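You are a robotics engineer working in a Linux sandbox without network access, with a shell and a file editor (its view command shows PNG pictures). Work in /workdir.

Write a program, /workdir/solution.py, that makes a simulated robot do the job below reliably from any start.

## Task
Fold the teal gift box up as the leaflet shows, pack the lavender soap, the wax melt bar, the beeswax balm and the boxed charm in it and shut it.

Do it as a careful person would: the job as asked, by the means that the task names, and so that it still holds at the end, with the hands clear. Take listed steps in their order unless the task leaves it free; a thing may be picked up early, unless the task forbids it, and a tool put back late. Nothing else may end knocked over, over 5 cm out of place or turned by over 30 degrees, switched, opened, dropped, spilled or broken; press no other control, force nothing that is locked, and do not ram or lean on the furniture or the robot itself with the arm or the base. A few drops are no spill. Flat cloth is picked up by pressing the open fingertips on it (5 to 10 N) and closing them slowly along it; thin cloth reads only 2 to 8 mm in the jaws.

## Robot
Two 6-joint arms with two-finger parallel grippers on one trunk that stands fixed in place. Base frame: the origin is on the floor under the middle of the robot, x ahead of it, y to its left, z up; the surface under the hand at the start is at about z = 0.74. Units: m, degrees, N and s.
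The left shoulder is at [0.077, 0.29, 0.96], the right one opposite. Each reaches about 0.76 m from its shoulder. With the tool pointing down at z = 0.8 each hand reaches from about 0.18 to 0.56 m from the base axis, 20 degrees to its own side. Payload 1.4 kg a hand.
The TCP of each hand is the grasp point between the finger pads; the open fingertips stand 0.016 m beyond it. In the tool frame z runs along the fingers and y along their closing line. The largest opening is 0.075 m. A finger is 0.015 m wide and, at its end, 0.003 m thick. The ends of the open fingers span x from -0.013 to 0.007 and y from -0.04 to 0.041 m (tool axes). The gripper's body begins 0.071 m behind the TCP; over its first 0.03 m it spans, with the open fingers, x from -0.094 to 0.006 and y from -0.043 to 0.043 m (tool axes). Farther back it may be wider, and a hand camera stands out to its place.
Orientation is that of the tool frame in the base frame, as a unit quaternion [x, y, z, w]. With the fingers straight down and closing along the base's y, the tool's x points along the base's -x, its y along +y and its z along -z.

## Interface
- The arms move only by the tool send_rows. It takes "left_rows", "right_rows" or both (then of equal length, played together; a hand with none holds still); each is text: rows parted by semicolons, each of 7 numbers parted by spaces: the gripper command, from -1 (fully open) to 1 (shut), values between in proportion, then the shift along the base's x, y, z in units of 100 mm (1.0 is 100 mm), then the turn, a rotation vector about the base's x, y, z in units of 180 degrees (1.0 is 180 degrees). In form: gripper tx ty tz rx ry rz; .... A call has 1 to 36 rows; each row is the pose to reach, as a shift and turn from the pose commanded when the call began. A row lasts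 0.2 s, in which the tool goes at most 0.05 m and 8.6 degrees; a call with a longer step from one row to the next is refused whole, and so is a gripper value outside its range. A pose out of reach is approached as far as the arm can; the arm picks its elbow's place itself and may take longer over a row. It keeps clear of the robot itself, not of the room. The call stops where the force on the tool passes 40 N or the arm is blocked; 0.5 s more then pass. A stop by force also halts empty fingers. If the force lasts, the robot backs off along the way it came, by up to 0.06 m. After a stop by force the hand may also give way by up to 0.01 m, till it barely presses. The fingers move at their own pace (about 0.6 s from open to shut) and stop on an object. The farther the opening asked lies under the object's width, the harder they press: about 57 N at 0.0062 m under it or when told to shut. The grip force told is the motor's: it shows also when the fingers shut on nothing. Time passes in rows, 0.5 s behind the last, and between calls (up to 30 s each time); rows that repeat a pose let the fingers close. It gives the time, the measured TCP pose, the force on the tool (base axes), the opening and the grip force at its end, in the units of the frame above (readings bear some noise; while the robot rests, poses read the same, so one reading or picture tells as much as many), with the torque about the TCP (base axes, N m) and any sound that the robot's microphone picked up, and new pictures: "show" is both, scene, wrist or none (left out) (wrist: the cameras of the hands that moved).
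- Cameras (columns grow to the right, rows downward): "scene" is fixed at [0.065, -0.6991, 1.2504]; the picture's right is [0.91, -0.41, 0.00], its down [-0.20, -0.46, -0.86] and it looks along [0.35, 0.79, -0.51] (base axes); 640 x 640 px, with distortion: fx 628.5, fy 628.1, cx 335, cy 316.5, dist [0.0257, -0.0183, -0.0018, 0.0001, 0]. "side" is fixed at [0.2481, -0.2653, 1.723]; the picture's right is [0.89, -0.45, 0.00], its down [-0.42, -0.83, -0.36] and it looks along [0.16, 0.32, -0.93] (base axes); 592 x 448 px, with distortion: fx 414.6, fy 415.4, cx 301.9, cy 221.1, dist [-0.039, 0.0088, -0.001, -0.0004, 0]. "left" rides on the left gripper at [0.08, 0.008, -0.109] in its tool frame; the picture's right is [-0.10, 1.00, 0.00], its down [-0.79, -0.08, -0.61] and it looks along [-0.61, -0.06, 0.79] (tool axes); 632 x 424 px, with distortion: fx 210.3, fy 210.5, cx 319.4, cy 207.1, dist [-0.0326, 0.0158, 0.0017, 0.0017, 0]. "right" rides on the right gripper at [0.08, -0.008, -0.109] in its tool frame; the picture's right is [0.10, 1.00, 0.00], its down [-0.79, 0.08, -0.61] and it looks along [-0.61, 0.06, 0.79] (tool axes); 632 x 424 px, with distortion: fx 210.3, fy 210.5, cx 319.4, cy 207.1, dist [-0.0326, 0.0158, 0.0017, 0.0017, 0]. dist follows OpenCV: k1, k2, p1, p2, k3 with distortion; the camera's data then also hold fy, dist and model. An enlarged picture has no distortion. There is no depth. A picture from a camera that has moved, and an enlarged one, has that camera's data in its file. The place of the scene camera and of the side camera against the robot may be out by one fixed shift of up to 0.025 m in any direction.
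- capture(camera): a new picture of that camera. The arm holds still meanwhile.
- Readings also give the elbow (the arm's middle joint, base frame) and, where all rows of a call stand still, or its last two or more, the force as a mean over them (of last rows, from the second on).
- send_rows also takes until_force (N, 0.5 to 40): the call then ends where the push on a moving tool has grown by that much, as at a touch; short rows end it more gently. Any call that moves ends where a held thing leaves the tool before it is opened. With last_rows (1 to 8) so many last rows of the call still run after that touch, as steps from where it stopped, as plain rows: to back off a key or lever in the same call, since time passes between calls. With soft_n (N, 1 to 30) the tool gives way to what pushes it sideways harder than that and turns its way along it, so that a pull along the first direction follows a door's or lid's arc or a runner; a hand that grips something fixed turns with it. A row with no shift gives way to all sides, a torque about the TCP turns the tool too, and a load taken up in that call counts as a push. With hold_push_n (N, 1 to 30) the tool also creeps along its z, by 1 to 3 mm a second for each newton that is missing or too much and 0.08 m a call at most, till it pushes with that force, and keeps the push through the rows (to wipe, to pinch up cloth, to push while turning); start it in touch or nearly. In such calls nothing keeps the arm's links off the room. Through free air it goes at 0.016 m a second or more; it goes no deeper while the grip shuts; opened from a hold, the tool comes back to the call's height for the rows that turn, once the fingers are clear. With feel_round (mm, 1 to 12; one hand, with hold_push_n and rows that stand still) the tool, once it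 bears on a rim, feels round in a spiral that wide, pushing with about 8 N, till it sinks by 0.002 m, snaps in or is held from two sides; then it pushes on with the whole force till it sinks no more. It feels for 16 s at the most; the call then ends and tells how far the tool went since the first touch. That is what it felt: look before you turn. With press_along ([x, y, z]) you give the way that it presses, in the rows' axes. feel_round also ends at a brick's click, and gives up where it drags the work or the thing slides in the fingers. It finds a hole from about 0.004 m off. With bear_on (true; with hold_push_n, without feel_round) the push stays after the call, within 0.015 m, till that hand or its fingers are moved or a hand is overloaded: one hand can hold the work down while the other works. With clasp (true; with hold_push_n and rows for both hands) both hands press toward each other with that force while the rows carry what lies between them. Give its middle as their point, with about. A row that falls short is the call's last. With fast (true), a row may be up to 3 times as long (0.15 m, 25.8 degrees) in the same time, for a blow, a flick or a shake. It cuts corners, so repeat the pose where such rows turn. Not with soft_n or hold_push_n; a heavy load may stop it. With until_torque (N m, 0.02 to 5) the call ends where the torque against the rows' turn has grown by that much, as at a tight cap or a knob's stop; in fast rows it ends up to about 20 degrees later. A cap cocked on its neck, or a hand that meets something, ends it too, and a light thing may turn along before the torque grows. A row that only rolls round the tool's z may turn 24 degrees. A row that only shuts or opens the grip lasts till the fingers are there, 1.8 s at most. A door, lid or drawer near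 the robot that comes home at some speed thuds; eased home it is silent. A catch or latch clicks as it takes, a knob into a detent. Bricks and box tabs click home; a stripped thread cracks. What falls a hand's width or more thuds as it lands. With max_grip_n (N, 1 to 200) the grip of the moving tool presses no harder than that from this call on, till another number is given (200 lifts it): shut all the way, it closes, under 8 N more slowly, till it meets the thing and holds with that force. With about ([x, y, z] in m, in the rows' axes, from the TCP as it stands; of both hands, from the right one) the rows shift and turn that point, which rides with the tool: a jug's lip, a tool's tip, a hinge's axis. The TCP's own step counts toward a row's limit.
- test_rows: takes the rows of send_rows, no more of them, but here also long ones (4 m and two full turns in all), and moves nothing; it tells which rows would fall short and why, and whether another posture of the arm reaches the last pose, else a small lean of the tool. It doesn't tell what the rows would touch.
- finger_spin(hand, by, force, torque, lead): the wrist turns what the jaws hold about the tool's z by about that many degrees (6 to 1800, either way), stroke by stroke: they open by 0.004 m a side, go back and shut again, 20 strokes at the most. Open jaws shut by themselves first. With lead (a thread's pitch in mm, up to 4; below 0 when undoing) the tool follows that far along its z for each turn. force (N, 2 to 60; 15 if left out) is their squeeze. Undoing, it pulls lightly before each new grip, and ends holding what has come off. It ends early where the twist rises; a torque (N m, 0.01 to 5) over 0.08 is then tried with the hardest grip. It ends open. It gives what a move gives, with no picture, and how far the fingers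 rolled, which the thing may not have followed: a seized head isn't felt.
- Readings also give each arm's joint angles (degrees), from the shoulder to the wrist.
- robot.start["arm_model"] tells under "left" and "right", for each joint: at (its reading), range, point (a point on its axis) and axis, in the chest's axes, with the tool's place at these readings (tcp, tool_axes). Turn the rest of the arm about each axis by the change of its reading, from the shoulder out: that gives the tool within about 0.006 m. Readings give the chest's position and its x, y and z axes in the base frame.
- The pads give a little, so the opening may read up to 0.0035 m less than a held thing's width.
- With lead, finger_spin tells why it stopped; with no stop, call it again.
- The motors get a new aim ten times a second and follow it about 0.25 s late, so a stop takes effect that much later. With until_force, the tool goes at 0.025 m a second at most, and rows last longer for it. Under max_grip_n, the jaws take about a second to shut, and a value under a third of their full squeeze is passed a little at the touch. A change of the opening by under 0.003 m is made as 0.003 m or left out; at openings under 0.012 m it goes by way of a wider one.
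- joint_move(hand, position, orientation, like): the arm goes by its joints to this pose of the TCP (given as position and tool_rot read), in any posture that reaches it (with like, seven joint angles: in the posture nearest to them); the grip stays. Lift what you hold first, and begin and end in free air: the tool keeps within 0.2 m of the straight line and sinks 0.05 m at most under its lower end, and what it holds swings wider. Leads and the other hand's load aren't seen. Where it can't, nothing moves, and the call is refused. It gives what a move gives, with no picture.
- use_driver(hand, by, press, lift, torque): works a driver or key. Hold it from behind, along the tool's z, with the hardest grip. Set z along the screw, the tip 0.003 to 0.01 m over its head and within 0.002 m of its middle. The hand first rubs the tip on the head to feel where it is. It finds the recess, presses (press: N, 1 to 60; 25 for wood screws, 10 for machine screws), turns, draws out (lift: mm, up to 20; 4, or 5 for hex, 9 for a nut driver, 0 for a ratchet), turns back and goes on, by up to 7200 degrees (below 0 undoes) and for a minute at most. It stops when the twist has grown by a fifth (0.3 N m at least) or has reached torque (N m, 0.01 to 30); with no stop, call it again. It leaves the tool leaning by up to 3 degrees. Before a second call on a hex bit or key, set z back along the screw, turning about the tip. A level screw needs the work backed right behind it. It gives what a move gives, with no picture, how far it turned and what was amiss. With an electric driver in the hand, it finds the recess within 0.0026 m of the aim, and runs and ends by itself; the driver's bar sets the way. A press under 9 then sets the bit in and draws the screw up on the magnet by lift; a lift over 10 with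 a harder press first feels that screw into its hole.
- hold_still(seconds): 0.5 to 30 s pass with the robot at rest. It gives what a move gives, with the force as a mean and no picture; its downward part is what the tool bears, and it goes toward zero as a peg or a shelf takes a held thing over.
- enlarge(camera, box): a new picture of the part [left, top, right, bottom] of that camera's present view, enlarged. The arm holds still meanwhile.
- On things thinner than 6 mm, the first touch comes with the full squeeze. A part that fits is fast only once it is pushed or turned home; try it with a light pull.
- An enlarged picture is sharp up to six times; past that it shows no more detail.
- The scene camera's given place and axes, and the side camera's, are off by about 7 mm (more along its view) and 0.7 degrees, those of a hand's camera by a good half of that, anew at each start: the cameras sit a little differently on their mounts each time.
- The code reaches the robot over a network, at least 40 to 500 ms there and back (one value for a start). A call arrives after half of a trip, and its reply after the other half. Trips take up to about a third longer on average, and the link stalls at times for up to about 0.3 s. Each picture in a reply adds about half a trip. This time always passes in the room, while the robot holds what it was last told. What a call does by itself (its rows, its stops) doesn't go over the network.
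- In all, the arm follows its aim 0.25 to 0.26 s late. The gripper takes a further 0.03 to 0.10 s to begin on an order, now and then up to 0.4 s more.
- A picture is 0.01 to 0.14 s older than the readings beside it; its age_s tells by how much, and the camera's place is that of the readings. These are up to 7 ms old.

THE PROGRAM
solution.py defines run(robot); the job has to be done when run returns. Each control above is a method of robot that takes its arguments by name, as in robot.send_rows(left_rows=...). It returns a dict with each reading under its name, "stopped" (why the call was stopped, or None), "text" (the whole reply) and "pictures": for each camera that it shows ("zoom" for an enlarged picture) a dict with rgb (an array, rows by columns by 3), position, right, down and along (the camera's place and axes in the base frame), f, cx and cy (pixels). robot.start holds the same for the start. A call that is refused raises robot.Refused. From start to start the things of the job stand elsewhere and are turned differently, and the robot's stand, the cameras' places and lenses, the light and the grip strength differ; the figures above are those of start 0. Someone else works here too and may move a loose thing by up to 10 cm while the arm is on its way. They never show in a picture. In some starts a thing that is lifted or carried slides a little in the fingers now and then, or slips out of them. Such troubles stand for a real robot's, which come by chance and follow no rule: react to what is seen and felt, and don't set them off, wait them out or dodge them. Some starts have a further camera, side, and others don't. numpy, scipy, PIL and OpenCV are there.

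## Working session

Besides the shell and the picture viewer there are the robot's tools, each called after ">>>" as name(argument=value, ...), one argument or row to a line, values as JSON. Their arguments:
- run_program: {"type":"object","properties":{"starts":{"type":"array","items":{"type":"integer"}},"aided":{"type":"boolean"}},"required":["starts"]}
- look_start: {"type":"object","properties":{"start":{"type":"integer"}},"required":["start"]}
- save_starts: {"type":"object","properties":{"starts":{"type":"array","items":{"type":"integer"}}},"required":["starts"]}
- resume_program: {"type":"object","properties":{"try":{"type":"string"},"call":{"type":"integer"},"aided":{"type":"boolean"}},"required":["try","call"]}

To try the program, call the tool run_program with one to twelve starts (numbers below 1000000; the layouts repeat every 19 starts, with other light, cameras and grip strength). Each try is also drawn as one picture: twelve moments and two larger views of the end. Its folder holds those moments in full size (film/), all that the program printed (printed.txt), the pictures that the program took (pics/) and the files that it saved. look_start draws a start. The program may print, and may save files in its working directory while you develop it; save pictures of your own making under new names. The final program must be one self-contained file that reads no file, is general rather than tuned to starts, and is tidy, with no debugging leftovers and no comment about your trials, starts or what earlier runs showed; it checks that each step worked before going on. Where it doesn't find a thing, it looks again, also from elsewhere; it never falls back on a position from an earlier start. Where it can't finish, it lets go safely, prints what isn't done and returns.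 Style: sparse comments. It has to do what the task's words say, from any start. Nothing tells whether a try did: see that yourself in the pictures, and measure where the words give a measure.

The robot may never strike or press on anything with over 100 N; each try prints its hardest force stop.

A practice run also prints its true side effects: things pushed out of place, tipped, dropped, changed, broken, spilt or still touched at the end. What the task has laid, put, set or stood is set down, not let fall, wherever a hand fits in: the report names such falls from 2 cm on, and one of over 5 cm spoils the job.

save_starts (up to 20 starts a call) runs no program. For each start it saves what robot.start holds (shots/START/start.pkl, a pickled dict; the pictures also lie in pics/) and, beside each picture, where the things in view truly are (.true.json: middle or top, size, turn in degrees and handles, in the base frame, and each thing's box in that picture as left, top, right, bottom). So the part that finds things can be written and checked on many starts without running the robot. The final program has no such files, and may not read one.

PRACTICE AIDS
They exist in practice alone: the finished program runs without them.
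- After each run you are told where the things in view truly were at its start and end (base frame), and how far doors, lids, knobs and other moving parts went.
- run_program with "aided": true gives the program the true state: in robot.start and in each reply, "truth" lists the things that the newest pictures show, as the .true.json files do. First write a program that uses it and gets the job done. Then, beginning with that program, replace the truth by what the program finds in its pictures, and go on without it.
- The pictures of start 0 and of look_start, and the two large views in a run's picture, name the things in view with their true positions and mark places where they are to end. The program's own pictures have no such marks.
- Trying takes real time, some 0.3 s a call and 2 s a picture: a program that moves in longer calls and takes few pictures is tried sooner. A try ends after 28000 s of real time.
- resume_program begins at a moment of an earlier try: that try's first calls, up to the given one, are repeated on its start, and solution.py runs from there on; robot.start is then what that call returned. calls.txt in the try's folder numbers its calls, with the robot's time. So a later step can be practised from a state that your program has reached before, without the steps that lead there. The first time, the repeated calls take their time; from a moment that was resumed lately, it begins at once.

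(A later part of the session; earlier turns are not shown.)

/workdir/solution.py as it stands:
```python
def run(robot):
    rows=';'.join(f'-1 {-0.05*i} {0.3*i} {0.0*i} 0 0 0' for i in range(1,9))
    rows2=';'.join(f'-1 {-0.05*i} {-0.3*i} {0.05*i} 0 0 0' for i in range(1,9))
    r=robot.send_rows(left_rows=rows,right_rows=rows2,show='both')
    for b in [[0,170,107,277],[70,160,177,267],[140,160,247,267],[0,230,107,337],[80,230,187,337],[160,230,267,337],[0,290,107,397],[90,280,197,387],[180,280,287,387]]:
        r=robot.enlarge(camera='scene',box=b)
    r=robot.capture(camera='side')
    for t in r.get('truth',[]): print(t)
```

```bash
cd /workdir; cat > dev/base0.py <<'E'
import pickle
import numpy as np
import cv2
from scipy.spatial.transform import Rotation as Rot

SIDES = ('left', 'right')
DOWN = np.diag([-1.0, 1.0, -1.0])
def rv(v): return Rot.from_rotvec(v).as_matrix()
def rlog(R): return Rot.from_matrix(R).as_rotvec()
def rx(d): return rv([np.radians(d),0,0])
def ry(d): return rv([0,np.radians(d),0])
def rz(d): return rv([0,0,np.radians(d)])

class Rig:
    def __init__(s, robot):
        s.robot=robot; s.last=robot.start; s.log=[]
        s.cmd={h:s.pose(h) for h in SIDES}
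        s.grip={h:-1.0 for h in SIDES}
        s.keep(robot.start,'start')
    def keep(s,r,tag):
        s.log.append(dict(tag=tag,cmd={h:(s.cmd[h][0].copy(),s.cmd[h][1].copy()) for h in SIDES},r=r))
    def save(s):
        pickle.dump(s.log,open('log.pkl','wb'))
    def pose(s,h):
        return np.array(s.last[h+'_position'],float), Rot.from_quat(s.last[h+'_tool_rot']).as_matrix()
    def go(s,tag='',speed=0.03,hold=0,**kw):
        paths={h:kw.pop(h) for h in SIDES if h in kw}
        n=len(next(iter(paths.values())))
        prev={h:s.cmd[h] for h in paths}; rows={h:[] for h in paths}
        for i in range(n):
            k=1
            for h in paths:
                p,R,g=paths[h][i]
                k=max(k,int(np.ceil(np.linalg.norm(p-prev[h][0])/speed)),int(np.ceil(np.degrees(np.linalg.norm(rlog(R@prev[h][1].T)))/8)))
            for h in paths:
                p,R,g=paths[h][i]; p=np.array(p,float); w=rlog(R@prev[h][1].T)
                for j in range(1,k+1):
                    rows[h].append((prev[h][0]+(p-prev[h][0])*j/k, rv(w*j/k)@prev[h][1], g))
                prev[h]=(p,R)
        for h in paths: rows[h]+= [rows[h][-1]]*hold
        N=len(rows[h]); show=kw.pop('show',None)
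        for a in range(0,N,36):
            args=dict(kw)
            for h in paths:
                p0,R0=s.cmd[h]
                args[h+'_rows']=';'.join(' '.join('%.5f'%x for x in [g,*((p-p0)*10),*(rlog(R@R0.T)/np.pi)]) for p,R,g in rows[h][a:a+36])
            if show and a+36>=N: args['show']=show
            r=s.last=s.robot.send_rows(**args)
            for h in paths:
                p,R,g=rows[h][a:a+36][-1]; s.cmd[h]=(p,R); s.grip[h]=g
            extra=[k+': '+str(v) for k,v in r.items() if not (k in('stopped','text','time','pictures','truth') or k.startswith(('left_','right_','chest')) or 'joints allow' in k)]
            if r['stopped'] or extra: print('!',tag,r['stopped'],extra)
            s.keep(r,tag)
            if r['stopped']:
                for h in paths: s.cmd[h]=s.pose(h)
                break
        return r
    def say(s,h,tag=''):
        p,R=s.pose(h); c,C=s.cmd[h]
        print(tag,h,'t',s.last['time'],'p',p.round(4),'err',((p-c)*1000).round(1),np.degrees(rlog(R@C.T)).round(1),'F',s.last[h+'_wrist_force'],'op',s.last[h+'_opening'])
    def cap(s,cam,tag=''):
        r=s.robot.capture(camera=cam); s.keep(r,tag); return r
    def zoom(s,cam,centre,size,tag=''):
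        pic=s.robot.start['pictures'][cam]
        d=np.array(centre)-pic['position']; z=d@pic['along']
        u=pic['cx']+pic['f']*(d@pic['right'])/z; v=pic['cy']+pic['f']*(d@pic['down'])/z
        H,W=pic['rgb'].shape[:2]; a=pic['f']*size/z/2; b=a*H/W
        u=np.clip(u,a,W-a); v=np.clip(v,b,H-b)
        r=s.robot.enlarge(camera=cam,box=[int(u-a),int(v-b),int(u+a),int(v+b)]); s.keep(r,tag); return r
E
cat > dev/e1.py <<'E'
def run(robot):
    g=Rig(robot)
    g.go('away',left=[([0.30,0.36,0.97],DOWN,-1)],right=[([0.30,-0.36,0.97],DOWN,-1)])
    for c in [(0.30,0.0),(0.42,0.0),(0.58,-0.05)]:
        g.zoom('side',[*c,0.743],0.4,'blank')
    for h,sg in (('right',-1),('left',1)):
        for p,R in [([0.36,0.05,0.90],DOWN),([0.36,0.05,0.82],DOWN),([0.45,0.05,0.82],DOWN),([0.36,0.12,0.80],rx(-35*sg)@DOWN),([0.36,0.12,0.80],rx(-50*sg)@DOWN),([0.36,0.08,0.82],rz(-60*sg)@DOWN),([0.36,0.08,0.82],rz(60*sg)@DOWN),([0.40,0.05,0.80],ry(-30)@DOWN),([0.32,0.05,0.82],ry(20)@DOWN),([0.36,0.05,0.82],DOWN)]:
            p=np.array(p)*[1,sg,1]
            g.go('cal',show='wrist',**{h:[(p,R,-1)]}); g.say(h)
        g.go('cal',show='wrist',hold=4,**{h:[(p,R,1)]}); g.say(h)
        g.zoom('scene',p+[0.03,0,0.05],0.22,'grip')
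        g.go('cal',show='wrist',hold=4,**{h:[(p,rz(90)@R,0)]}); g.say(h)
        g.zoom('scene',p+[0.0,0,0.05],0.22,'grip')
        g.go('away',**{h:[([0.30,0.36*sg,0.97],DOWN,-1)]})
    g.save()
E
cat dev/base0.py dev/e1.py > solution.py
```

```text
(no output)
```

>>> run_program(
  starts=[6],
)

```text
start 6: the program ran to its end; ended at 64 s after 34 calls; force stops 0; side effects: none; picture: runs/004_start6/film.png
truly, at the start (base frame, m): teal gift box middle [0.386, -0.015, 0.741], turned -100.0 degrees; lavender soap middle [0.34, 0.211, 0.749], turned -44.0 degrees; teal gift box inside top [0.388, -0.015, 0.743], turned -100.0 degrees; wax melt bar middle [0.445, 0.23, 0.748], turned -3.0 degrees; beeswax balm middle [0.358, -0.214, 0.749], turned -13.0 degrees; boxed charm middle [0.567, -0.224, 0.748], turned -34.0 degrees; teal gift box right front ear middle [0.267, -0.11, 0.741], turned to -0.0 degrees (shut 90.0, open 0.0); teal gift box left front ear middle [0.305, 0.115, 0.741], turned to -0.0 degrees (shut 90.0, open 0.0); teal gift box right side middle [0.367, -0.127, 0.741], turned to 0.0 degrees (shut 90.0, open 0.0); teal gift box left side middle [0.406, 0.098, 0.741], turned to 0.0 degrees (shut 90.0, open 0.0); teal gift box front wall middle [0.288, 0.002, 0.741], turned to -0.0 degrees (shut 90.0, open 0.0); teal gift box wall top middle [0.263, 0.006, 0.741], turned to -0.0 degrees (shut 90.0, open 0.0); teal gift box inner wall middle [0.238, 0.011, 0.741], turned to -0.0 degrees (shut 90.0, open 0.0); teal gift box right back ear middle [0.464, -0.144, 0.741], turned to 0.0 degrees (shut 90.0, open 0.0); teal gift box left back ear middle [0.503, 0.081, 0.741], turned to 0.0 degrees (shut 90.0, open 0.0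); teal gift box back wall middle [0.484, -0.032, 0.741], turned to -0.0 degrees (shut 90.0, open 0.0)
truly, at the end (base frame, m): teal gift box middle [0.386, -0.015, 0.741], turned -100.0 degrees; lavender soap middle [0.34, 0.211, 0.749], turned -44.0 degrees; teal gift box inside top [0.388, -0.015, 0.743], turned -100.0 degrees; wax melt bar middle [0.445, 0.23, 0.748], turned -3.0 degrees; beeswax balm middle [0.358, -0.214, 0.749], turned -13.0 degrees; boxed charm middle [0.567, -0.224, 0.748], turned -34.0 degrees; teal gift box left front ear middle [0.305, 0.115, 0.741], turned to -0.0 degrees (shut 90.0, open 0.0); teal gift box right side middle [0.367, -0.127, 0.741], turned to 0.0 degrees (shut 90.0, open 0.0); teal gift box right front ear middle [0.267, -0.11, 0.741], turned to -0.0 degrees (shut 90.0, open 0.0); teal gift box right back ear middle [0.464, -0.144, 0.741], turned to 0.0 degrees (shut 90.0, open 0.0); teal gift box left side middle [0.406, 0.098, 0.741], turned to 0.0 degrees (shut 90.0, open 0.0); teal gift box right lid wing middle [0.562, -0.151, 0.741], turned to 0.0 degrees (shut 90.0, open 0.0); teal gift box left back ear middle [0.503, 0.081, 0.741], turned to 0.0 degrees (shut 90.0, open 0.0); teal gift box inner wall middle [0.238, 0.011, 0.741], turned to -0.0 degrees (shut 90.0, open 0.0); teal gift box wall top middle [0.263, 0.006, 0.741], turned to -0.0 degrees (shut 90.0, open 0.0); teal gift box front wall middle [0.288, 0.002, 0.741], turned to -0.0 degrees (shut 90.0, open 0.0)
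truly, parts that move: teal gift box right front ear turns from 90 (shut) to 0 (open) degrees: -0 at the start, -0 to -0 on the way, -0 at the end; teal gift box left front ear turns from 90 (shut) to 0 (open) degrees: -0 at the start, -0 to -0 on the way, -0 at the end; teal gift box right side turns from 90 (shut) to 0 (open) degrees: 0 at the start, 0 to 0 on the way, 0 at the end; teal gift box left side turns from 90 (shut) to 0 (open) degrees: 0 at the start, 0 to 0 on the way, 0 at the end; teal gift box front wall turns from 90 (shut) to 0 (open) degrees: -0 at the start, -0 to -0 on the way, -0 at the end; teal gift box wall top turns from 90 (shut) to 0 (open) degrees: -0 at the start, -0 to -0 on the way, -0 at the end; teal gift box inner wall turns from 90 (shut) to 0 (open) degrees: -0 at the start, -0 to -0 on the way, -0 at the end; teal gift box right back ear turns from 90 (shut) to 0 (open) degrees: 0 at the start, 0 to 0 on the way, 0 at the end
t t 8.6 p [ 0.4539 -0.0422  0.825 ] err [3.9 7.8 5. ] [ 1.7 -1.8 -0.7] F [-4.3, -2.9, 0.2] op 0.0749
 right t 10.3 p [ 0.3509 -0.1283  0.7897] err [ -9.1  -8.3 -10.3] [-4.3  3.9 -1.3] F [2.5, -0.2, -1.2] op 0.0749
 right t 11.4 p [ 0.363  -0.1243  0.8009] err [ 3.  -4.3  0.9] [-3.3  0.  -0.9] F [0.4, 0.0, 0.6] op 0.0749
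 right t 14.1 p [ 0.3562 -0.0742  0.8229] err [-3.8  5.8  2.9] [ 3.   0.4 -1.4] F [-4.6, -1.5, 0.4] op 0.0749
 right t 17.9 p [ 0.3557 -0.0798  0.8139] err [-4.3  0.2 -6.1] [-0.3  1.8  2.2] F [3.1, 2.1, -0.1] op 0.0749
 right t 20.4 p [ 0.3944 -0.0513  0.7982] err [-5.6 -1.3 -1.8] [ 0.7  2.1 -2.2] F [1.6, 1.7, -0.2] op 0.0749
 right t 22.6 p [ 0.3286 -0.0489  0.8179] err [ 8.6  1.1 -2.1] [-0.2 -3.6 -0.1] F [-2.8, -2.0, -0.5] op 0.0749
 right t 23.9 p [ 0.3534 -0.0522  0.8175] err [-6.6 -2.2 -2.5] [-0.2  3.   0.3] F [2.6, 1.9, -0.1] op 0.0749
 right t 26.0 p [ 0.3588 -0.0513  0.8145] err [-1.2 -1.3 -5.5] [-0.2  1.3  0.2] F [3.8, 2.1, -0.4] op 0.0
 right t 30.6 p [ 0.3575 -0.0515  0.8128] err [-2.5 -1.5 -7.2] [-0.6  1.3 -0.6] F [3.1, 2.9, -0.3] op 0.038
 left t 36.7 p [0.3602 0.054  0.9029] err [0.2 4.  2.9] [-0.6 -0.9 -1.3] F [-3.6, 2.3, -0.9] op 0.0749
 left t 38.1 p [0.3583 0.0526 0.8308] err [-1.7  2.6 10.8] [ 0.5  0.5 -0.5] F [0.8, 0.1, 0.2] op 0.0749
 left t 39.6 p [0.4579 0.0427 0.828 ] err [ 7.9 -7.3  8. ] [-1.5 -2.9  0.7] F [-4.5, 3.0, -0.1] op 0.0749
 left t 41.3 p [0.3492 0.1274 0.7883] err [-10.8   7.4 -11.7] [4.3 4.  1.3] F [1.8, 0.1, -1.0] op 0.0749
 left t 42.4 p [0.3631 0.1241 0.8015] err [3.1 4.1 1.5] [3.2 0.3 1. ] F [-0.3, -0.4, 0.8] op 0.0749
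 left t 45.1 p [0.3589 0.0749 0.8223] err [-1.1 -5.1  2.3] [-2.7  0.4  1.8] F [-1.9, 1.7, 0.1] op 0.0749
 left t 48.9 p [0.3537 0.0798 0.814 ] err [-6.3 -0.2 -6. ] [ 0.5  1.7 -3.5] F [3.1, -1.7, 0.2] op 0.0749
 left t 51.4 p [0.3973 0.0494 0.8015] err [-2.7 -0.6  1.5] [-1.1  1.8  2.3] F [1.1, -0.9, 0.4] op 0.0749
 left t 53.5 p [0.3262 0.049  0.8185] err [ 6.2 -1.  -1.5] [ 0.4 -3.3  0.1] F [-3.5, 2.3, 0.3] op 0.0749
 left t 54.9 p [0.3557 0.053  0.8148] err [-4.3  3.  -5.2] [ 0.   2.4 -0.2] F [3.2, -2.0, -0.5] op 0.0749
 left t 57.0 p [0.3587 0.0529 0.8136] err [-1.3  2.9 -6.4] [ 0.2  1.4 -0.2] F [2.7, -2.3, 0.1] op 0.0
! cal None ['left hand out of reach, approached as far as the arm can: row 12 (row 12: joint 6 at its end (1 is at the shoulder); short by 0.001 m and 6.0 degrees)']
 left t 60.4 p [0.3568 0.0517 0.8132] err [-3.2  1.7 -6.8] [ 0.3  1.6 -7.8] F [3.0, -1.3, 0.0] op 0.038
```

```bash
cd /workdir; ls runs/ runs/004*
```

```text
runs/:
002_start0
003_start3
004_start6

runs/004_start6:
calls.txt
film
film.png
log.pkl
pics
printed.txt
solution.py
```

```bash
cd /workdir; cat > dev/mont.py <<'E'
import sys,glob
from PIL import Image, ImageDraw
def mont(fs,cols,w,out='/tmp/m.png',crop=None):
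    ims=[Image.open(f).convert('RGB') for f in fs]
    if crop: ims=[i.crop(crop) for i in ims]
    ims=[i.resize((w,int(i.height*w/i.width)),Image.LANCZOS) for i in ims]
    h=max(i.height for i in ims)
    W=Image.new('RGB',(cols*w,h*((len(ims)+cols-1)//cols)))
    for k,(im,f) in enumerate(zip(ims,fs)):
        d=ImageDraw.Draw(im); t=f.split('/')[-1][:-4]; d.rectangle([0,0,7*len(t),12],fill='black'); d.text((1,0),t,fill='yellow')
        W.paste(im,((k%cols)*w,(k//cols)*h))
    W.save(out)
if __name__=='__main__':
    mont(sys.argv[3:],int(sys.argv[1]),int(sys.argv[2]))
E
ls runs/004_start6/pics/*.png | xargs -n1 basename | tr '\n' ' '; cd runs/004_start6/pics; python3 ../../../dev/mont.py 3 600 $(ls *zoom.png | tail -4) 015_right.png 017_right.png
```

```text
000_left.png 000_right.png 000_scene.png 000_side.png 002_zoom.png 003_zoom.png 004_zoom.png 005_right.png 007_right.png 008_right.png 009_right.png 010_right.png 012_right.png 013_right.png 015_right.png 016_right.png 017_right.png 019_right.png 020_zoom.png 021_right.png 023_zoom.png 025_left.png 027_left.png 028_left.png 029_left.png 030_left.png 032_left.png 033_left.png 035_left.png 036_left.png 037_left.png 039_left.png 040_zoom.png 041_left.png 043_zoom.png 
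```

View /tmp/m.png

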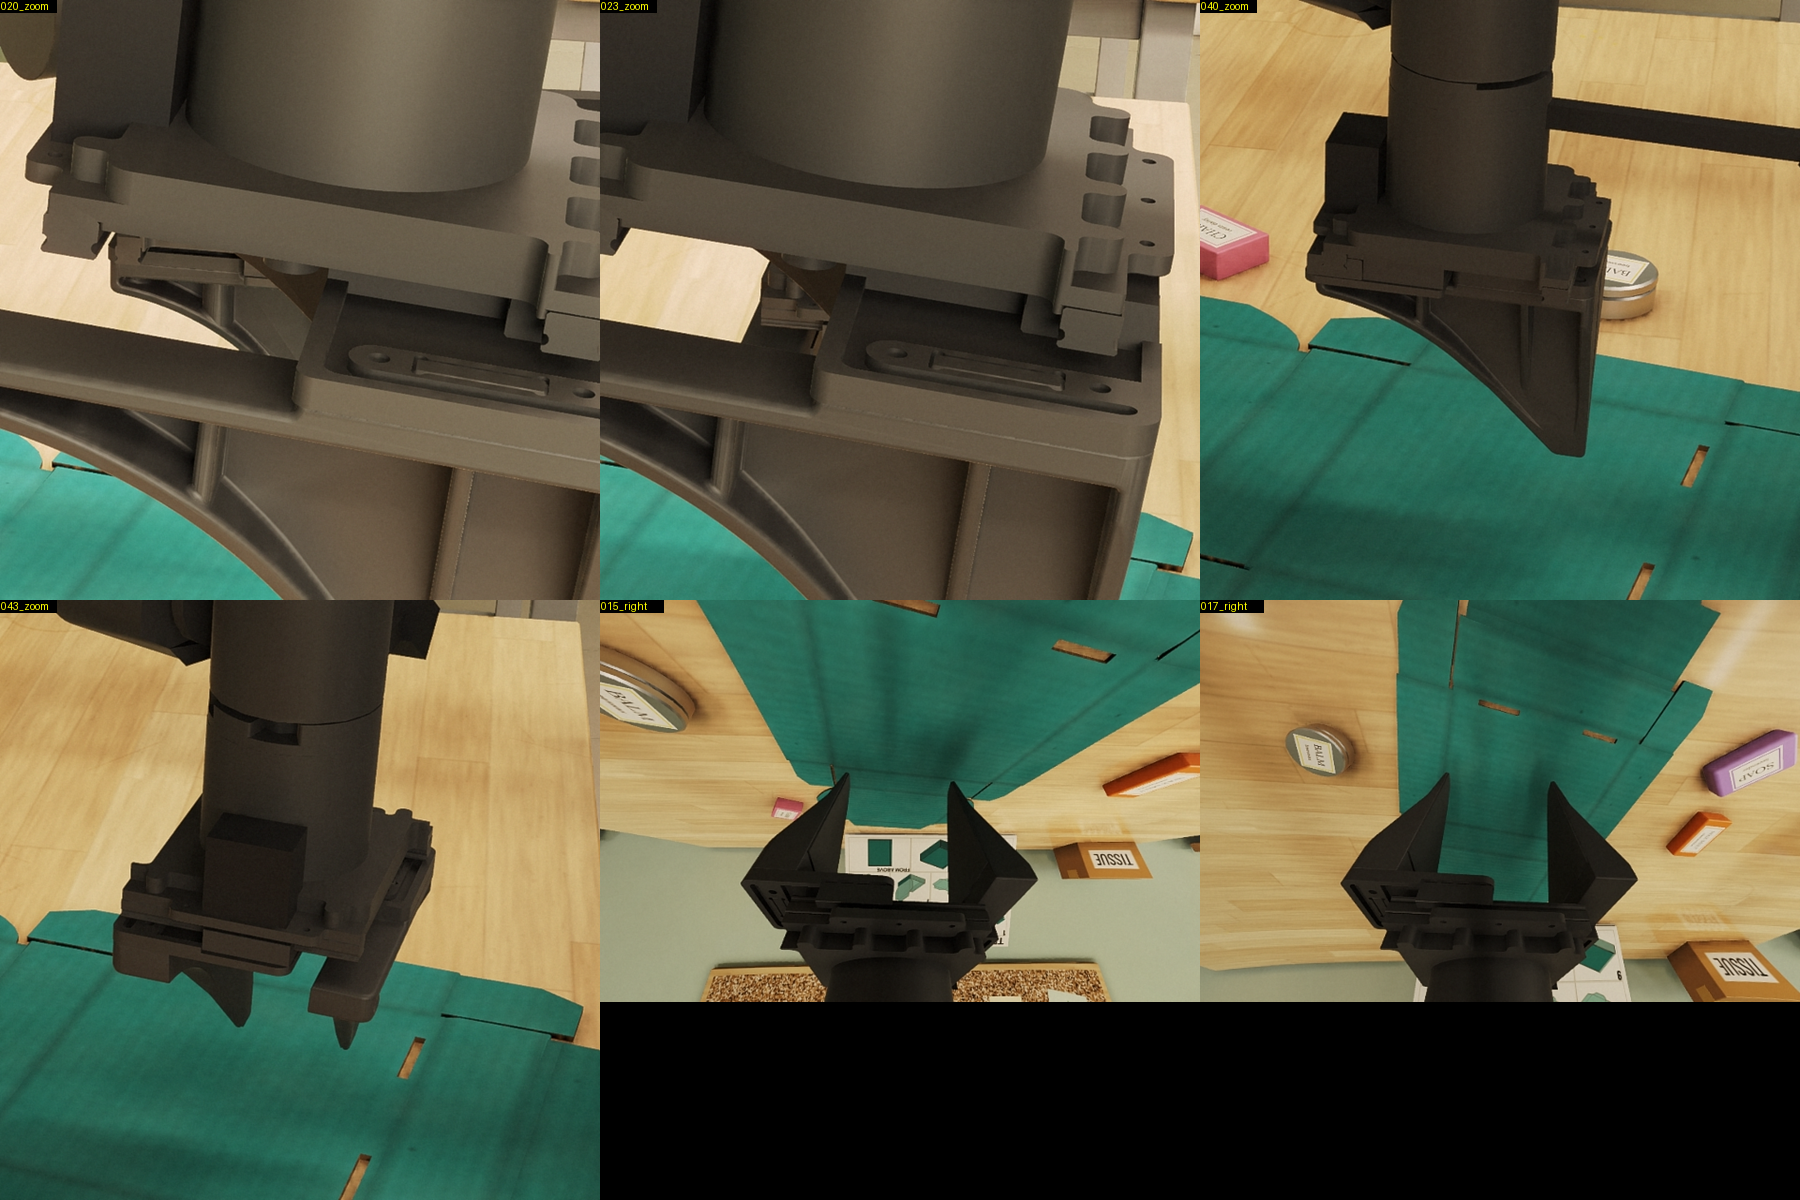

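```bash
cd /workdir; cat > dev/geo1.py <<'E'
import pickle,numpy as np,cv2
L=pickle.load(open('runs/004_start6/log.pkl','rb'))
zs=[e['r']['pictures']['zoom'] for e in L if e['tag']=='blank']
c=np.array([0.386,-0.015]);a=np.radians(-100)
U=np.array([np.cos(a),np.sin(a),0]);V=np.array([-np.sin(a),np.cos(a),0])
S=3000
v,u=np.meshgrid(np.arange(-0.2,0.33,1/S),np.arange(-0.16,0.16,1/S))
P=np.r_[c,0.743]+u[...,None]*U+v[...,None]*V
out=np.zeros(u.shape+(3,),np.uint8)
for z in zs[::-1]:
    d=P-z['position'];zz=d@z['along']
    x=(z['cx']+z['f']*(d@z['right'])/zz).astype('f4');y=(z['cy']+z['f']*(d@z['down'])/zz).astype('f4')
    im=cv2.remap(z['rgb'],x,y,cv2.INTER_CUBIC)
    ok=(x>2)&(y>2)&(x<z['rgb'].shape[1]-3)&(y<z['rgb'].shape[0]-3)
    out[ok]=im[ok]
    print({k:v for k,v in z.items() if k!='rgb'})
cv2.imwrite('/tmp/m.png',out[...,::-1])
E
python3 dev/geo1.py
```

```text
{'position': array([ 0.1157, -0.2439,  1.9865]), 'right': array([ 0.664 , -0.7478,  0.    ]), 'down': array([-0.6941, -0.6163, -0.372 ]), 'along': array([ 0.2782,  0.247 , -0.9282]), 'f': 1964.1, 'cx': 56.6, 'cy': 196.6, 'age_s': 0.097}
{'position': array([ 0.1157, -0.2439,  1.9865]), 'right': array([ 0.664 , -0.7478,  0.    ]), 'down': array([-0.6941, -0.6163, -0.372 ]), 'along': array([ 0.2782,  0.247 , -0.9282]), 'f': 1912.3, 'cx': 267.6, 'cy': 76.6, 'age_s': 0.097}
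{'position': array([ 0.1157, -0.2439,  1.9865]), 'right': array([ 0.664 , -0.7478,  0.    ]), 'down': array([-0.6941, -0.6163, -0.372 ]), 'along': array([ 0.2782,  0.247 , -0.9282]), 'f': 1867.5, 'cx': 386.8, 'cy': -46.0, 'age_s': 0.077}
```

View /tmp/m.png

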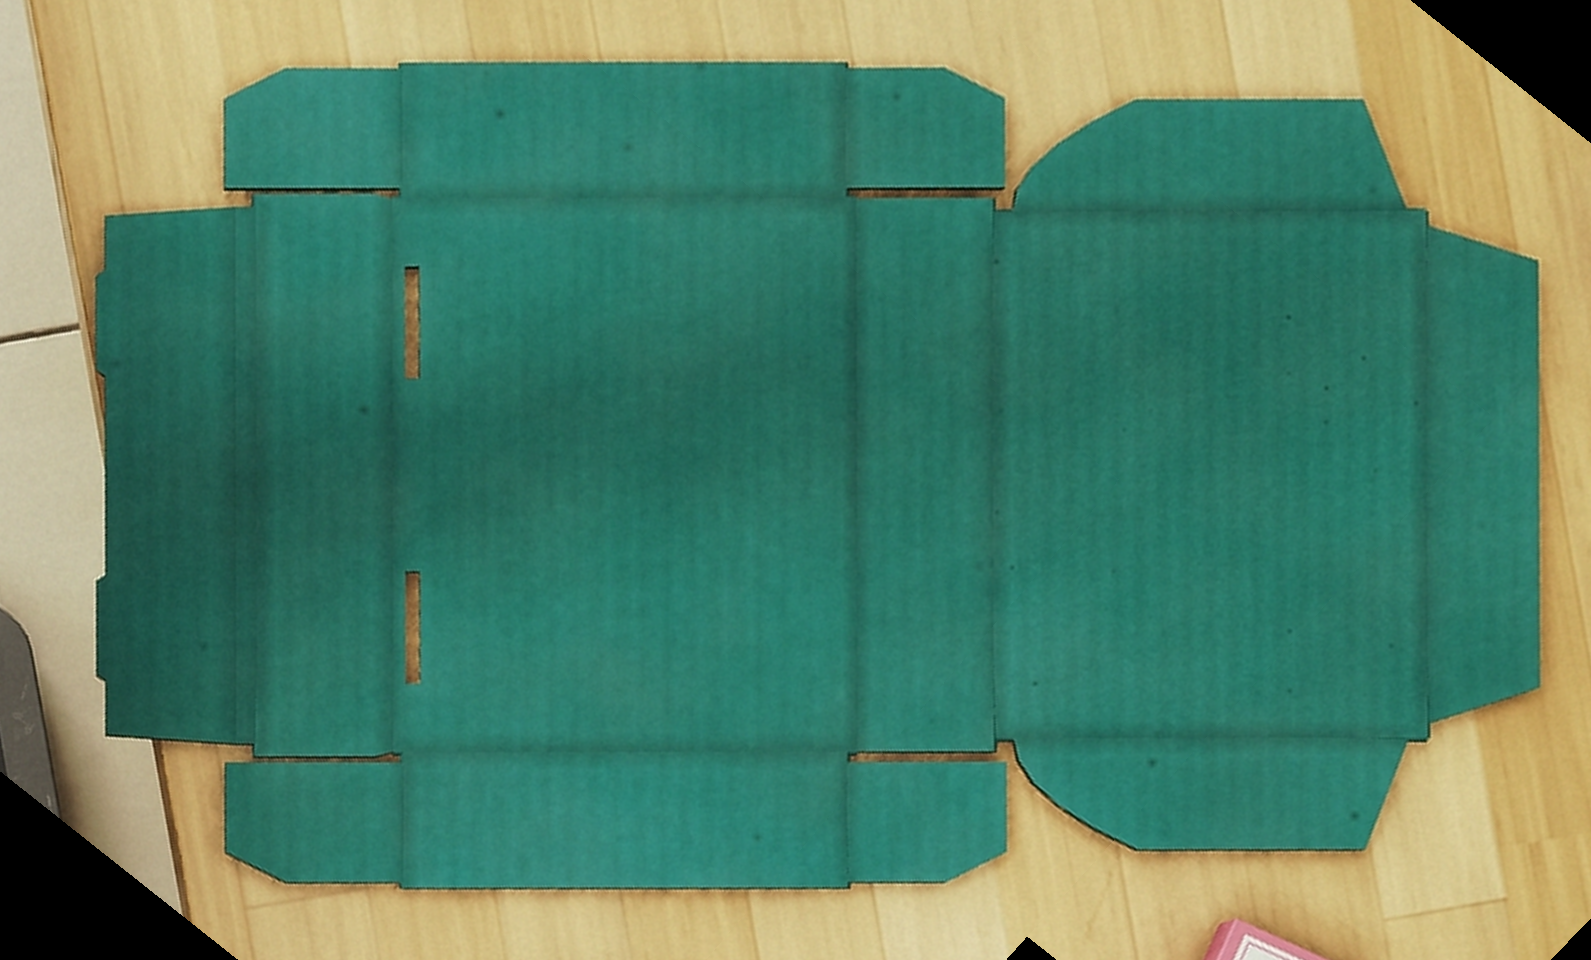

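```bash
cd /workdir; cat > dev/model0.py <<'E'
import numpy as np, cv2
from scipy.spatial.transform import Rotation as Rot
TABLE=0.74; THICK=0.0028
def _m(p): return [(-u,v) for u,v in p[::-1]]
def _sym(p): return p+_m(p)
_side=[(91.5,-74.5),(137.3,-74.5),(137.3,74.5),(91.5,74.5)]
_fe=[(95.5,-133),(125.5,-133),(135.5,-112.5),(135.5,-73.2),(95.5,-73.2)]
_be=[(95.5,73.2),(135.5,73.2),(135.5,107),(125.5,127),(95.5,127)]
_wing=[(87,130),(94,131),(101,135.5),(108.5,143),(117,155.5),(125,171),(125,247),(87,260.5)]
# name: parent, pivot, axis, outline (counter-clockwise, mm)
PANELS={
 'base':(None,(0,0),(0,0),_sym([(91.5,-76.5),(91.5,76.5)])),
 'sideR':('base',(91.5,0),(0,-1),_side),'sideL':('base',(-91.5,0),(0,1),_m(_side)),
 'fearR':('sideR',(0,-73.2),(-1,0),_fe),'fearL':('sideL',(0,-73.2),(-1,0),_m(_fe)),
 'bearR':('sideR',(0,73.2),(1,0),_be),'bearL':('sideL',(0,73.2),(1,0),_m(_be)),
 'front':('base',(0,-76.5),(-1,0),_sym([(93.5,-123),(93.5,-76.5)])),
 'top':('front',(0,-121.6),(-1,0),_sym([(89.5,-128.5),(89.5,-121.6)])),
 'inner':('top',(0,-128.5),(-1,0),_sym([(33,-173),(34.5,-176),(66.5,-176),(68,-173),(86.7,-173),(89,-128.5)])),
 'back':('base',(0,76.5),(1,0),_sym([(92.5,76.5),(92.5,123.5)])),
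 'lid':('back',(0,121.5),(1,0),_sym([(88.3,121.5),(88.3,268)])),
 'wingR':('lid',(87,0),(0,-1),_wing),'wingL':('lid',(-87,0),(0,1),_m(_wing)),
 'flap':('lid',(0,264.5),(1,0),_sym([(83.5,264.5),(71,305)])),
}
SLOTS=[[(32,-72.7),(32,-68),(69,-68),(69,-72.7)]]; SLOTS.append(_m(SLOTS[0]))
def project(cam,P):
    d=(P-cam['p'])@cam['R']; z=np.maximum(d[...,2],1e-3); x=d[...,0]/z; y=d[...,1]/z
    k1,k2,p1,p2=cam['dist'][:4]; r2=np.minimum(x*x+y*y,6); s=1+k1*r2+k2*r2*r2
    return np.stack([cam['cx']+cam['fx']*(x*s+2*p1*x*y+p2*(r2+2*x*x)),cam['cy']+cam['fy']*(y*s+p1*(r2+2*y*y)+2*p2*x*y)],-1)
def camera(pic):
    R=np.stack([pic['right'],pic['down'],pic['along']],1); u,_,vt=np.linalg.svd(R)
    return dict(p=np.array(pic['position'],float),R=u@vt,fx=pic['f'],fy=pic.get('fy',pic['f']),cx=pic['cx'],cy=pic['cy'],dist=np.array(pic.get('dist',[0]*5),float))
def flat_edges(step=5):
    polys=[np.array(p[3],float) for p in PANELS.values()]
    pts=[];nr=[]
    for k,poly in enumerate(polys+[np.array(s,float) for s in SLOTS]):
        for a,b in zip(poly,np.roll(poly,-1,0)):
            L=np.linalg.norm(b-a)
            if L<4: continue
            n=max(1,int(L/step)); t=(b-a)/L; nn=np.array([t[1],-t[0]])
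            for s in (np.arange(n)+.5)/n:
                q=a+(b-a)*s
                if k>=len(polys) or not any(cv2.pointPolygonTest(p.astype('f4'),tuple(q+nn*d),False)>=0 for p in polys for d in (1,4.5)):
                    pts.append(q);nr.append(nn)
    return np.array(pts)/1000,np.array(nr)
EP,EN=flat_edges()
def fit_cam(cam,rgb,box,show=None):
    c,a=box; B=Rot.from_rotvec([0,0,a]).as_matrix()
    f=rgb.astype('f4'); T=(f[...,1]-f[...,0])/(f[...,1]+f[...,0]+10); V=f.max(-1)
    cam=dict(cam); N=np.c_[EN,np.zeros(len(EN))]@B.T
    P0=np.c_[EP,np.zeros(len(EP))]@B.T+[*c,TABLE]
    H,W=T.shape
    for rng in (40,30,20,12,8,5,4,3,3):
        P=P0.copy(); P[:,2]+=THICK*(((cam['p']-P)*N).sum(1)<0)
        q=project(cam,P); tg=project(cam,P+np.cross([0,0,1],N)*1e-3)-q; n=np.c_[tg[:,1],-tg[:,0]]; n/=np.linalg.norm(n,axis=1)[:,None]+1e-9
        n*=np.sign(((project(cam,P+N*1e-3)-q)*n).sum(1))[:,None]
        s=np.arange(-rng-2,rng+2.01,.5); X=(q[:,None]+s[None,:,None]*n[:,None]).astype('f4')
        t=cv2.remap(T,X[...,0],X[...,1],cv2.INTER_LINEAR,borderValue=np.nan); v=cv2.remap(V,X[...,0],X[...,1],cv2.INTER_LINEAR)
        ins=t[:,:-8];out=t[:,8:]; cross=(t[:,3:-5]>0.08)&(t[:,4:-4]<=0.08)&(ins>0.15)&(out<-0.03)&(v[:,8:]>70)
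        d=np.where(cross,np.abs(s[4:-4]),1e9); j=d.argmin(1); i=np.arange(len(j)); ok=(d[i,j]<1e8)&(((P-cam['p'])@cam['R'])[:,2]>0.03)
        t0=t[i,j+3];t1=t[i,j+4]; off=s[j+3]+.5*(t0-0.08)/(t0-t1+1e-9)
        P=P[ok];n=n[ok];tgt=q[ok]+off[ok,None]*n
        def mv(x): return dict(cam,p=cam['p']+x[:3],R=Rot.from_rotvec(x[3:]).as_matrix()@cam['R'])
        res=lambda x:((project(mv(x),P)-tgt)*n).sum(1)
        x=np.zeros(6)
        for it in range(4):
            r=res(x); J=np.stack([(res(x+e*1e-5)-r)/1e-5 for e in np.eye(6)],1); w=1/(1+(r/(rng/4))**2)
            x-=np.linalg.solve(J.T@(J*w[:,None])+np.diag([1e4]*3+[4e2]*3)*rng/10,J.T@(w*r))
        cam=mv(x); r=res(np.zeros(6))
    if show is not None:
        im=cv2.resize(rgb,None,fx=2,fy=2)
        for p in project(cam,P0+[0,0,THICK/2]): cv2.circle(im,tuple(int(z) for z in np.clip(p*2+.5,-1e4,1e4)),1,(255,0,0),-1)
        for p in tgt: cv2.circle(im,tuple(int(z) for z in p*2+.5),1,(255,255,0),-1)
        show.append(im)
    return cam,len(r),np.median(np.abs(r))
E
cat > dev/a1.py <<'E'
import sys; sys.path.insert(0,'dev')
from model0 import *
import pickle
np.set_printoptions(suppress=True,linewidth=200)
L=pickle.load(open('runs/004_start6/log.pkl','rb'))
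box=(np.array([0.386,-0.015]),np.radians(-100))
ims=[]
for e in L:
    for h in('left','right'):
        if h in e['r'].get('pictures',{}):
            pic=e['r']['pictures'][h]; c0=camera(pic); c,n,m=fit_cam(c0,pic['rgb'],box,ims)
            p=np.array(e['r'][h+'_position']); R=Rot.from_quat(e['r'][h+'_tool_rot']).as_matrix()
            dR=c['R']@c0['R'].T; pt=c['p']+dR@(p-c0['p'])
            print(h[0],n,round(m,2),'dp',((pt-p)*1000).round(1),'dR',np.degrees(Rot.from_matrix(dR).as_rotvec()).round(1),'q',e['r'][h+'_joint angles'])
cv2.imwrite('/tmp/m.png',np.vstack([np.hstack(ims[2:4]),np.hstack(ims[5:7])])[...,::-1][:,:,:])
E
python3 dev/a1.py
```

```text
l 282 0.24 dp [-1.6 -6.7  2.5] dR [-3.2 -3.6 -1.7] q [29.6, 13.2, 0.0, 83.0, 83.3, 90.6, 29.0]
r 272 0.11 dp [-10.4   4.5   3.6] dR [ 2.  -1.5 -0.4] q [28.9, 11.8, 0.0, 86.0, 82.0, 89.2, 28.3]
r 219 0.12 dp [-8.2  4.7  1.7] dR [ 2.1 -1.3 -0.1] q [35.7, 34.8, 0.0, 76.6, 67.6, 89.3, 34.5]
r 160 0.12 dp [-7.7  3.2  1.4] dR [ 2.  -1.  -0.4] q [36.0, 40.2, 0.0, 84.8, 55.7, 89.3, 35.6]
r 139 0.08 dp [-7.6  4.5  0.2] dR [ 2.1 -1.5 -0.3] q [30.2, 59.3, 0.0, 50.8, 67.4, 89.4, 30.9]
r 153 0.13 dp [-6.8 -1.5  3.4] dR [ 1.1 -1.6 -0.2] q [14.0, 33.6, 0.0, 114.7, 26.2, 59.5, 18.0]
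r 172 0.12 dp [-6.9 -3.5  4.3] dR [ 1.1 -2.2 -0. ] q [8.9, 34.5, 0.0, 117.9, 17.3, 44.2, 14.1]
r 220 0.16 dp [-8.3  0.5 -0.3] dR [ 2.5 -0.7 -0.8] q [38.5, 36.9, 0.0, 91.7, 49.8, 87.5, -20.0]
r 190 0.12 dp [-3.9  7.1  2.3] dR [ 1.9 -1.5  0.1] q [29.6, 31.9, 0.0, 103.1, 46.8, 89.5, 87.4]
r 171 0.13 dp [-9.5  2.9 -0.2] dR [ 2.2 -0.6 -0.4] q [40.1, 31.2, 0.0, 109.4, 17.6, 107.9, 38.9]
r 140 0.15 dp [-5.3  5.9 -1.5] dR [ 2.2 -2.  -0.5] q [35.1, 49.7, 0.0, 76.0, 68.1, 80.8, 34.1]
r 133 0.12 dp [-7.9  3.4  0.2] dR [ 2.1 -0.5 -0.5] q [35.7, 42.3, 0.0, 84.8, 55.4, 88.4, 35.3]
r 202 0.13 dp [-7.2  3.4 -0.4] dR [ 2.1 -1.  -0.5] q [35.8, 42.3, 0.0, 85.2, 53.6, 89.4, 35.5]
r 150 0.14 dp [-6.1 -2.3 -1.6] dR [ 1.7 -0.6 -0.6] q [44.3, 41.2, 0.0, 87.3, 52.7, 89.5, -45.0]
l 224 0.14 dp [-0.4 -7.7 -0.6] dR [-3.2 -3.3 -1.7] q [35.7, 34.5, 0.0, 77.0, 67.5, 90.1, 34.4]
l 180 0.15 dp [ 0.5 -7.5 -2.1] dR [-3.2 -3.1 -1.5] q [36.0, 40.1, 0.0, 84.8, 55.7, 90.1, 35.4]
l 155 0.12 dp [ 1.5 -9.   0.2] dR [-3.2 -4.3 -1.7] q [30.2, 59.2, 0.0, 50.2, 67.5, 90.2, 30.9]
l 210 0.23 dp [ 1.5 -1.1 -0.1] dR [-1.4 -5.1 -1.3] q [14.2, 33.7, 0.0, 115.0, 26.0, 59.5, 18.2]
l 237 0.18 dp [ 0.7 -0.7  0.9] dR [-1.4 -6.2 -0.8] q [8.9, 34.6, 0.0, 117.8, 17.4, 44.1, 14.3]
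l 226 0.21 dp [  0.1 -13.9  -2.3] dR [-4.  -2.8 -1.5] q [38.2, 37.4, 0.0, 91.2, 50.0, 87.7, -20.0]
l 133 0.17 dp [-4.4 -6.7  0.7] dR [-2.7 -3.2 -2.7] q [29.8, 31.7, 0.0, 103.3, 46.7, 89.6, 86.3]
l 173 0.14 dp [-2.  -7.8  5.1] dR [-2.2 -2.7 -1.6] q [39.9, 31.0, 0.0, 108.9, 17.8, 107.8, 39.0]
l 144 0.18 dp [  1.2 -10.4  -8.1] dR [-3.9 -4.1 -1.5] q [35.3, 49.4, 0.0, 76.5, 68.0, 80.7, 34.3]
l 150 0.27 dp [-0.1 -7.9 -3. ] dR [-3.2 -2.9 -1.7] q [35.5, 42.3, 0.0, 85.3, 54.4, 88.6, 35.2]
l 176 0.15 dp [ 0.7 -8.5 -2.8] dR [-2.9 -3.1 -1.6] q [35.6, 42.3, 0.0, 85.5, 53.5, 89.3, 35.3]
l 134 0.17 dp [-5.6 -7.8  2.1] dR [-2.8 -2.7 -2. ] q [33.8, 31.3, 0.0, 104.0, 46.3, 89.5, 116.0]
```

```bash
cd /workdir; python3 -c "
from PIL import Image
i=Image.open('/tmp/m.png'); i.resize((1400,int(i.height*1400/i.width))).save('/tmp/m.png')"
```

```text
(no output)
```

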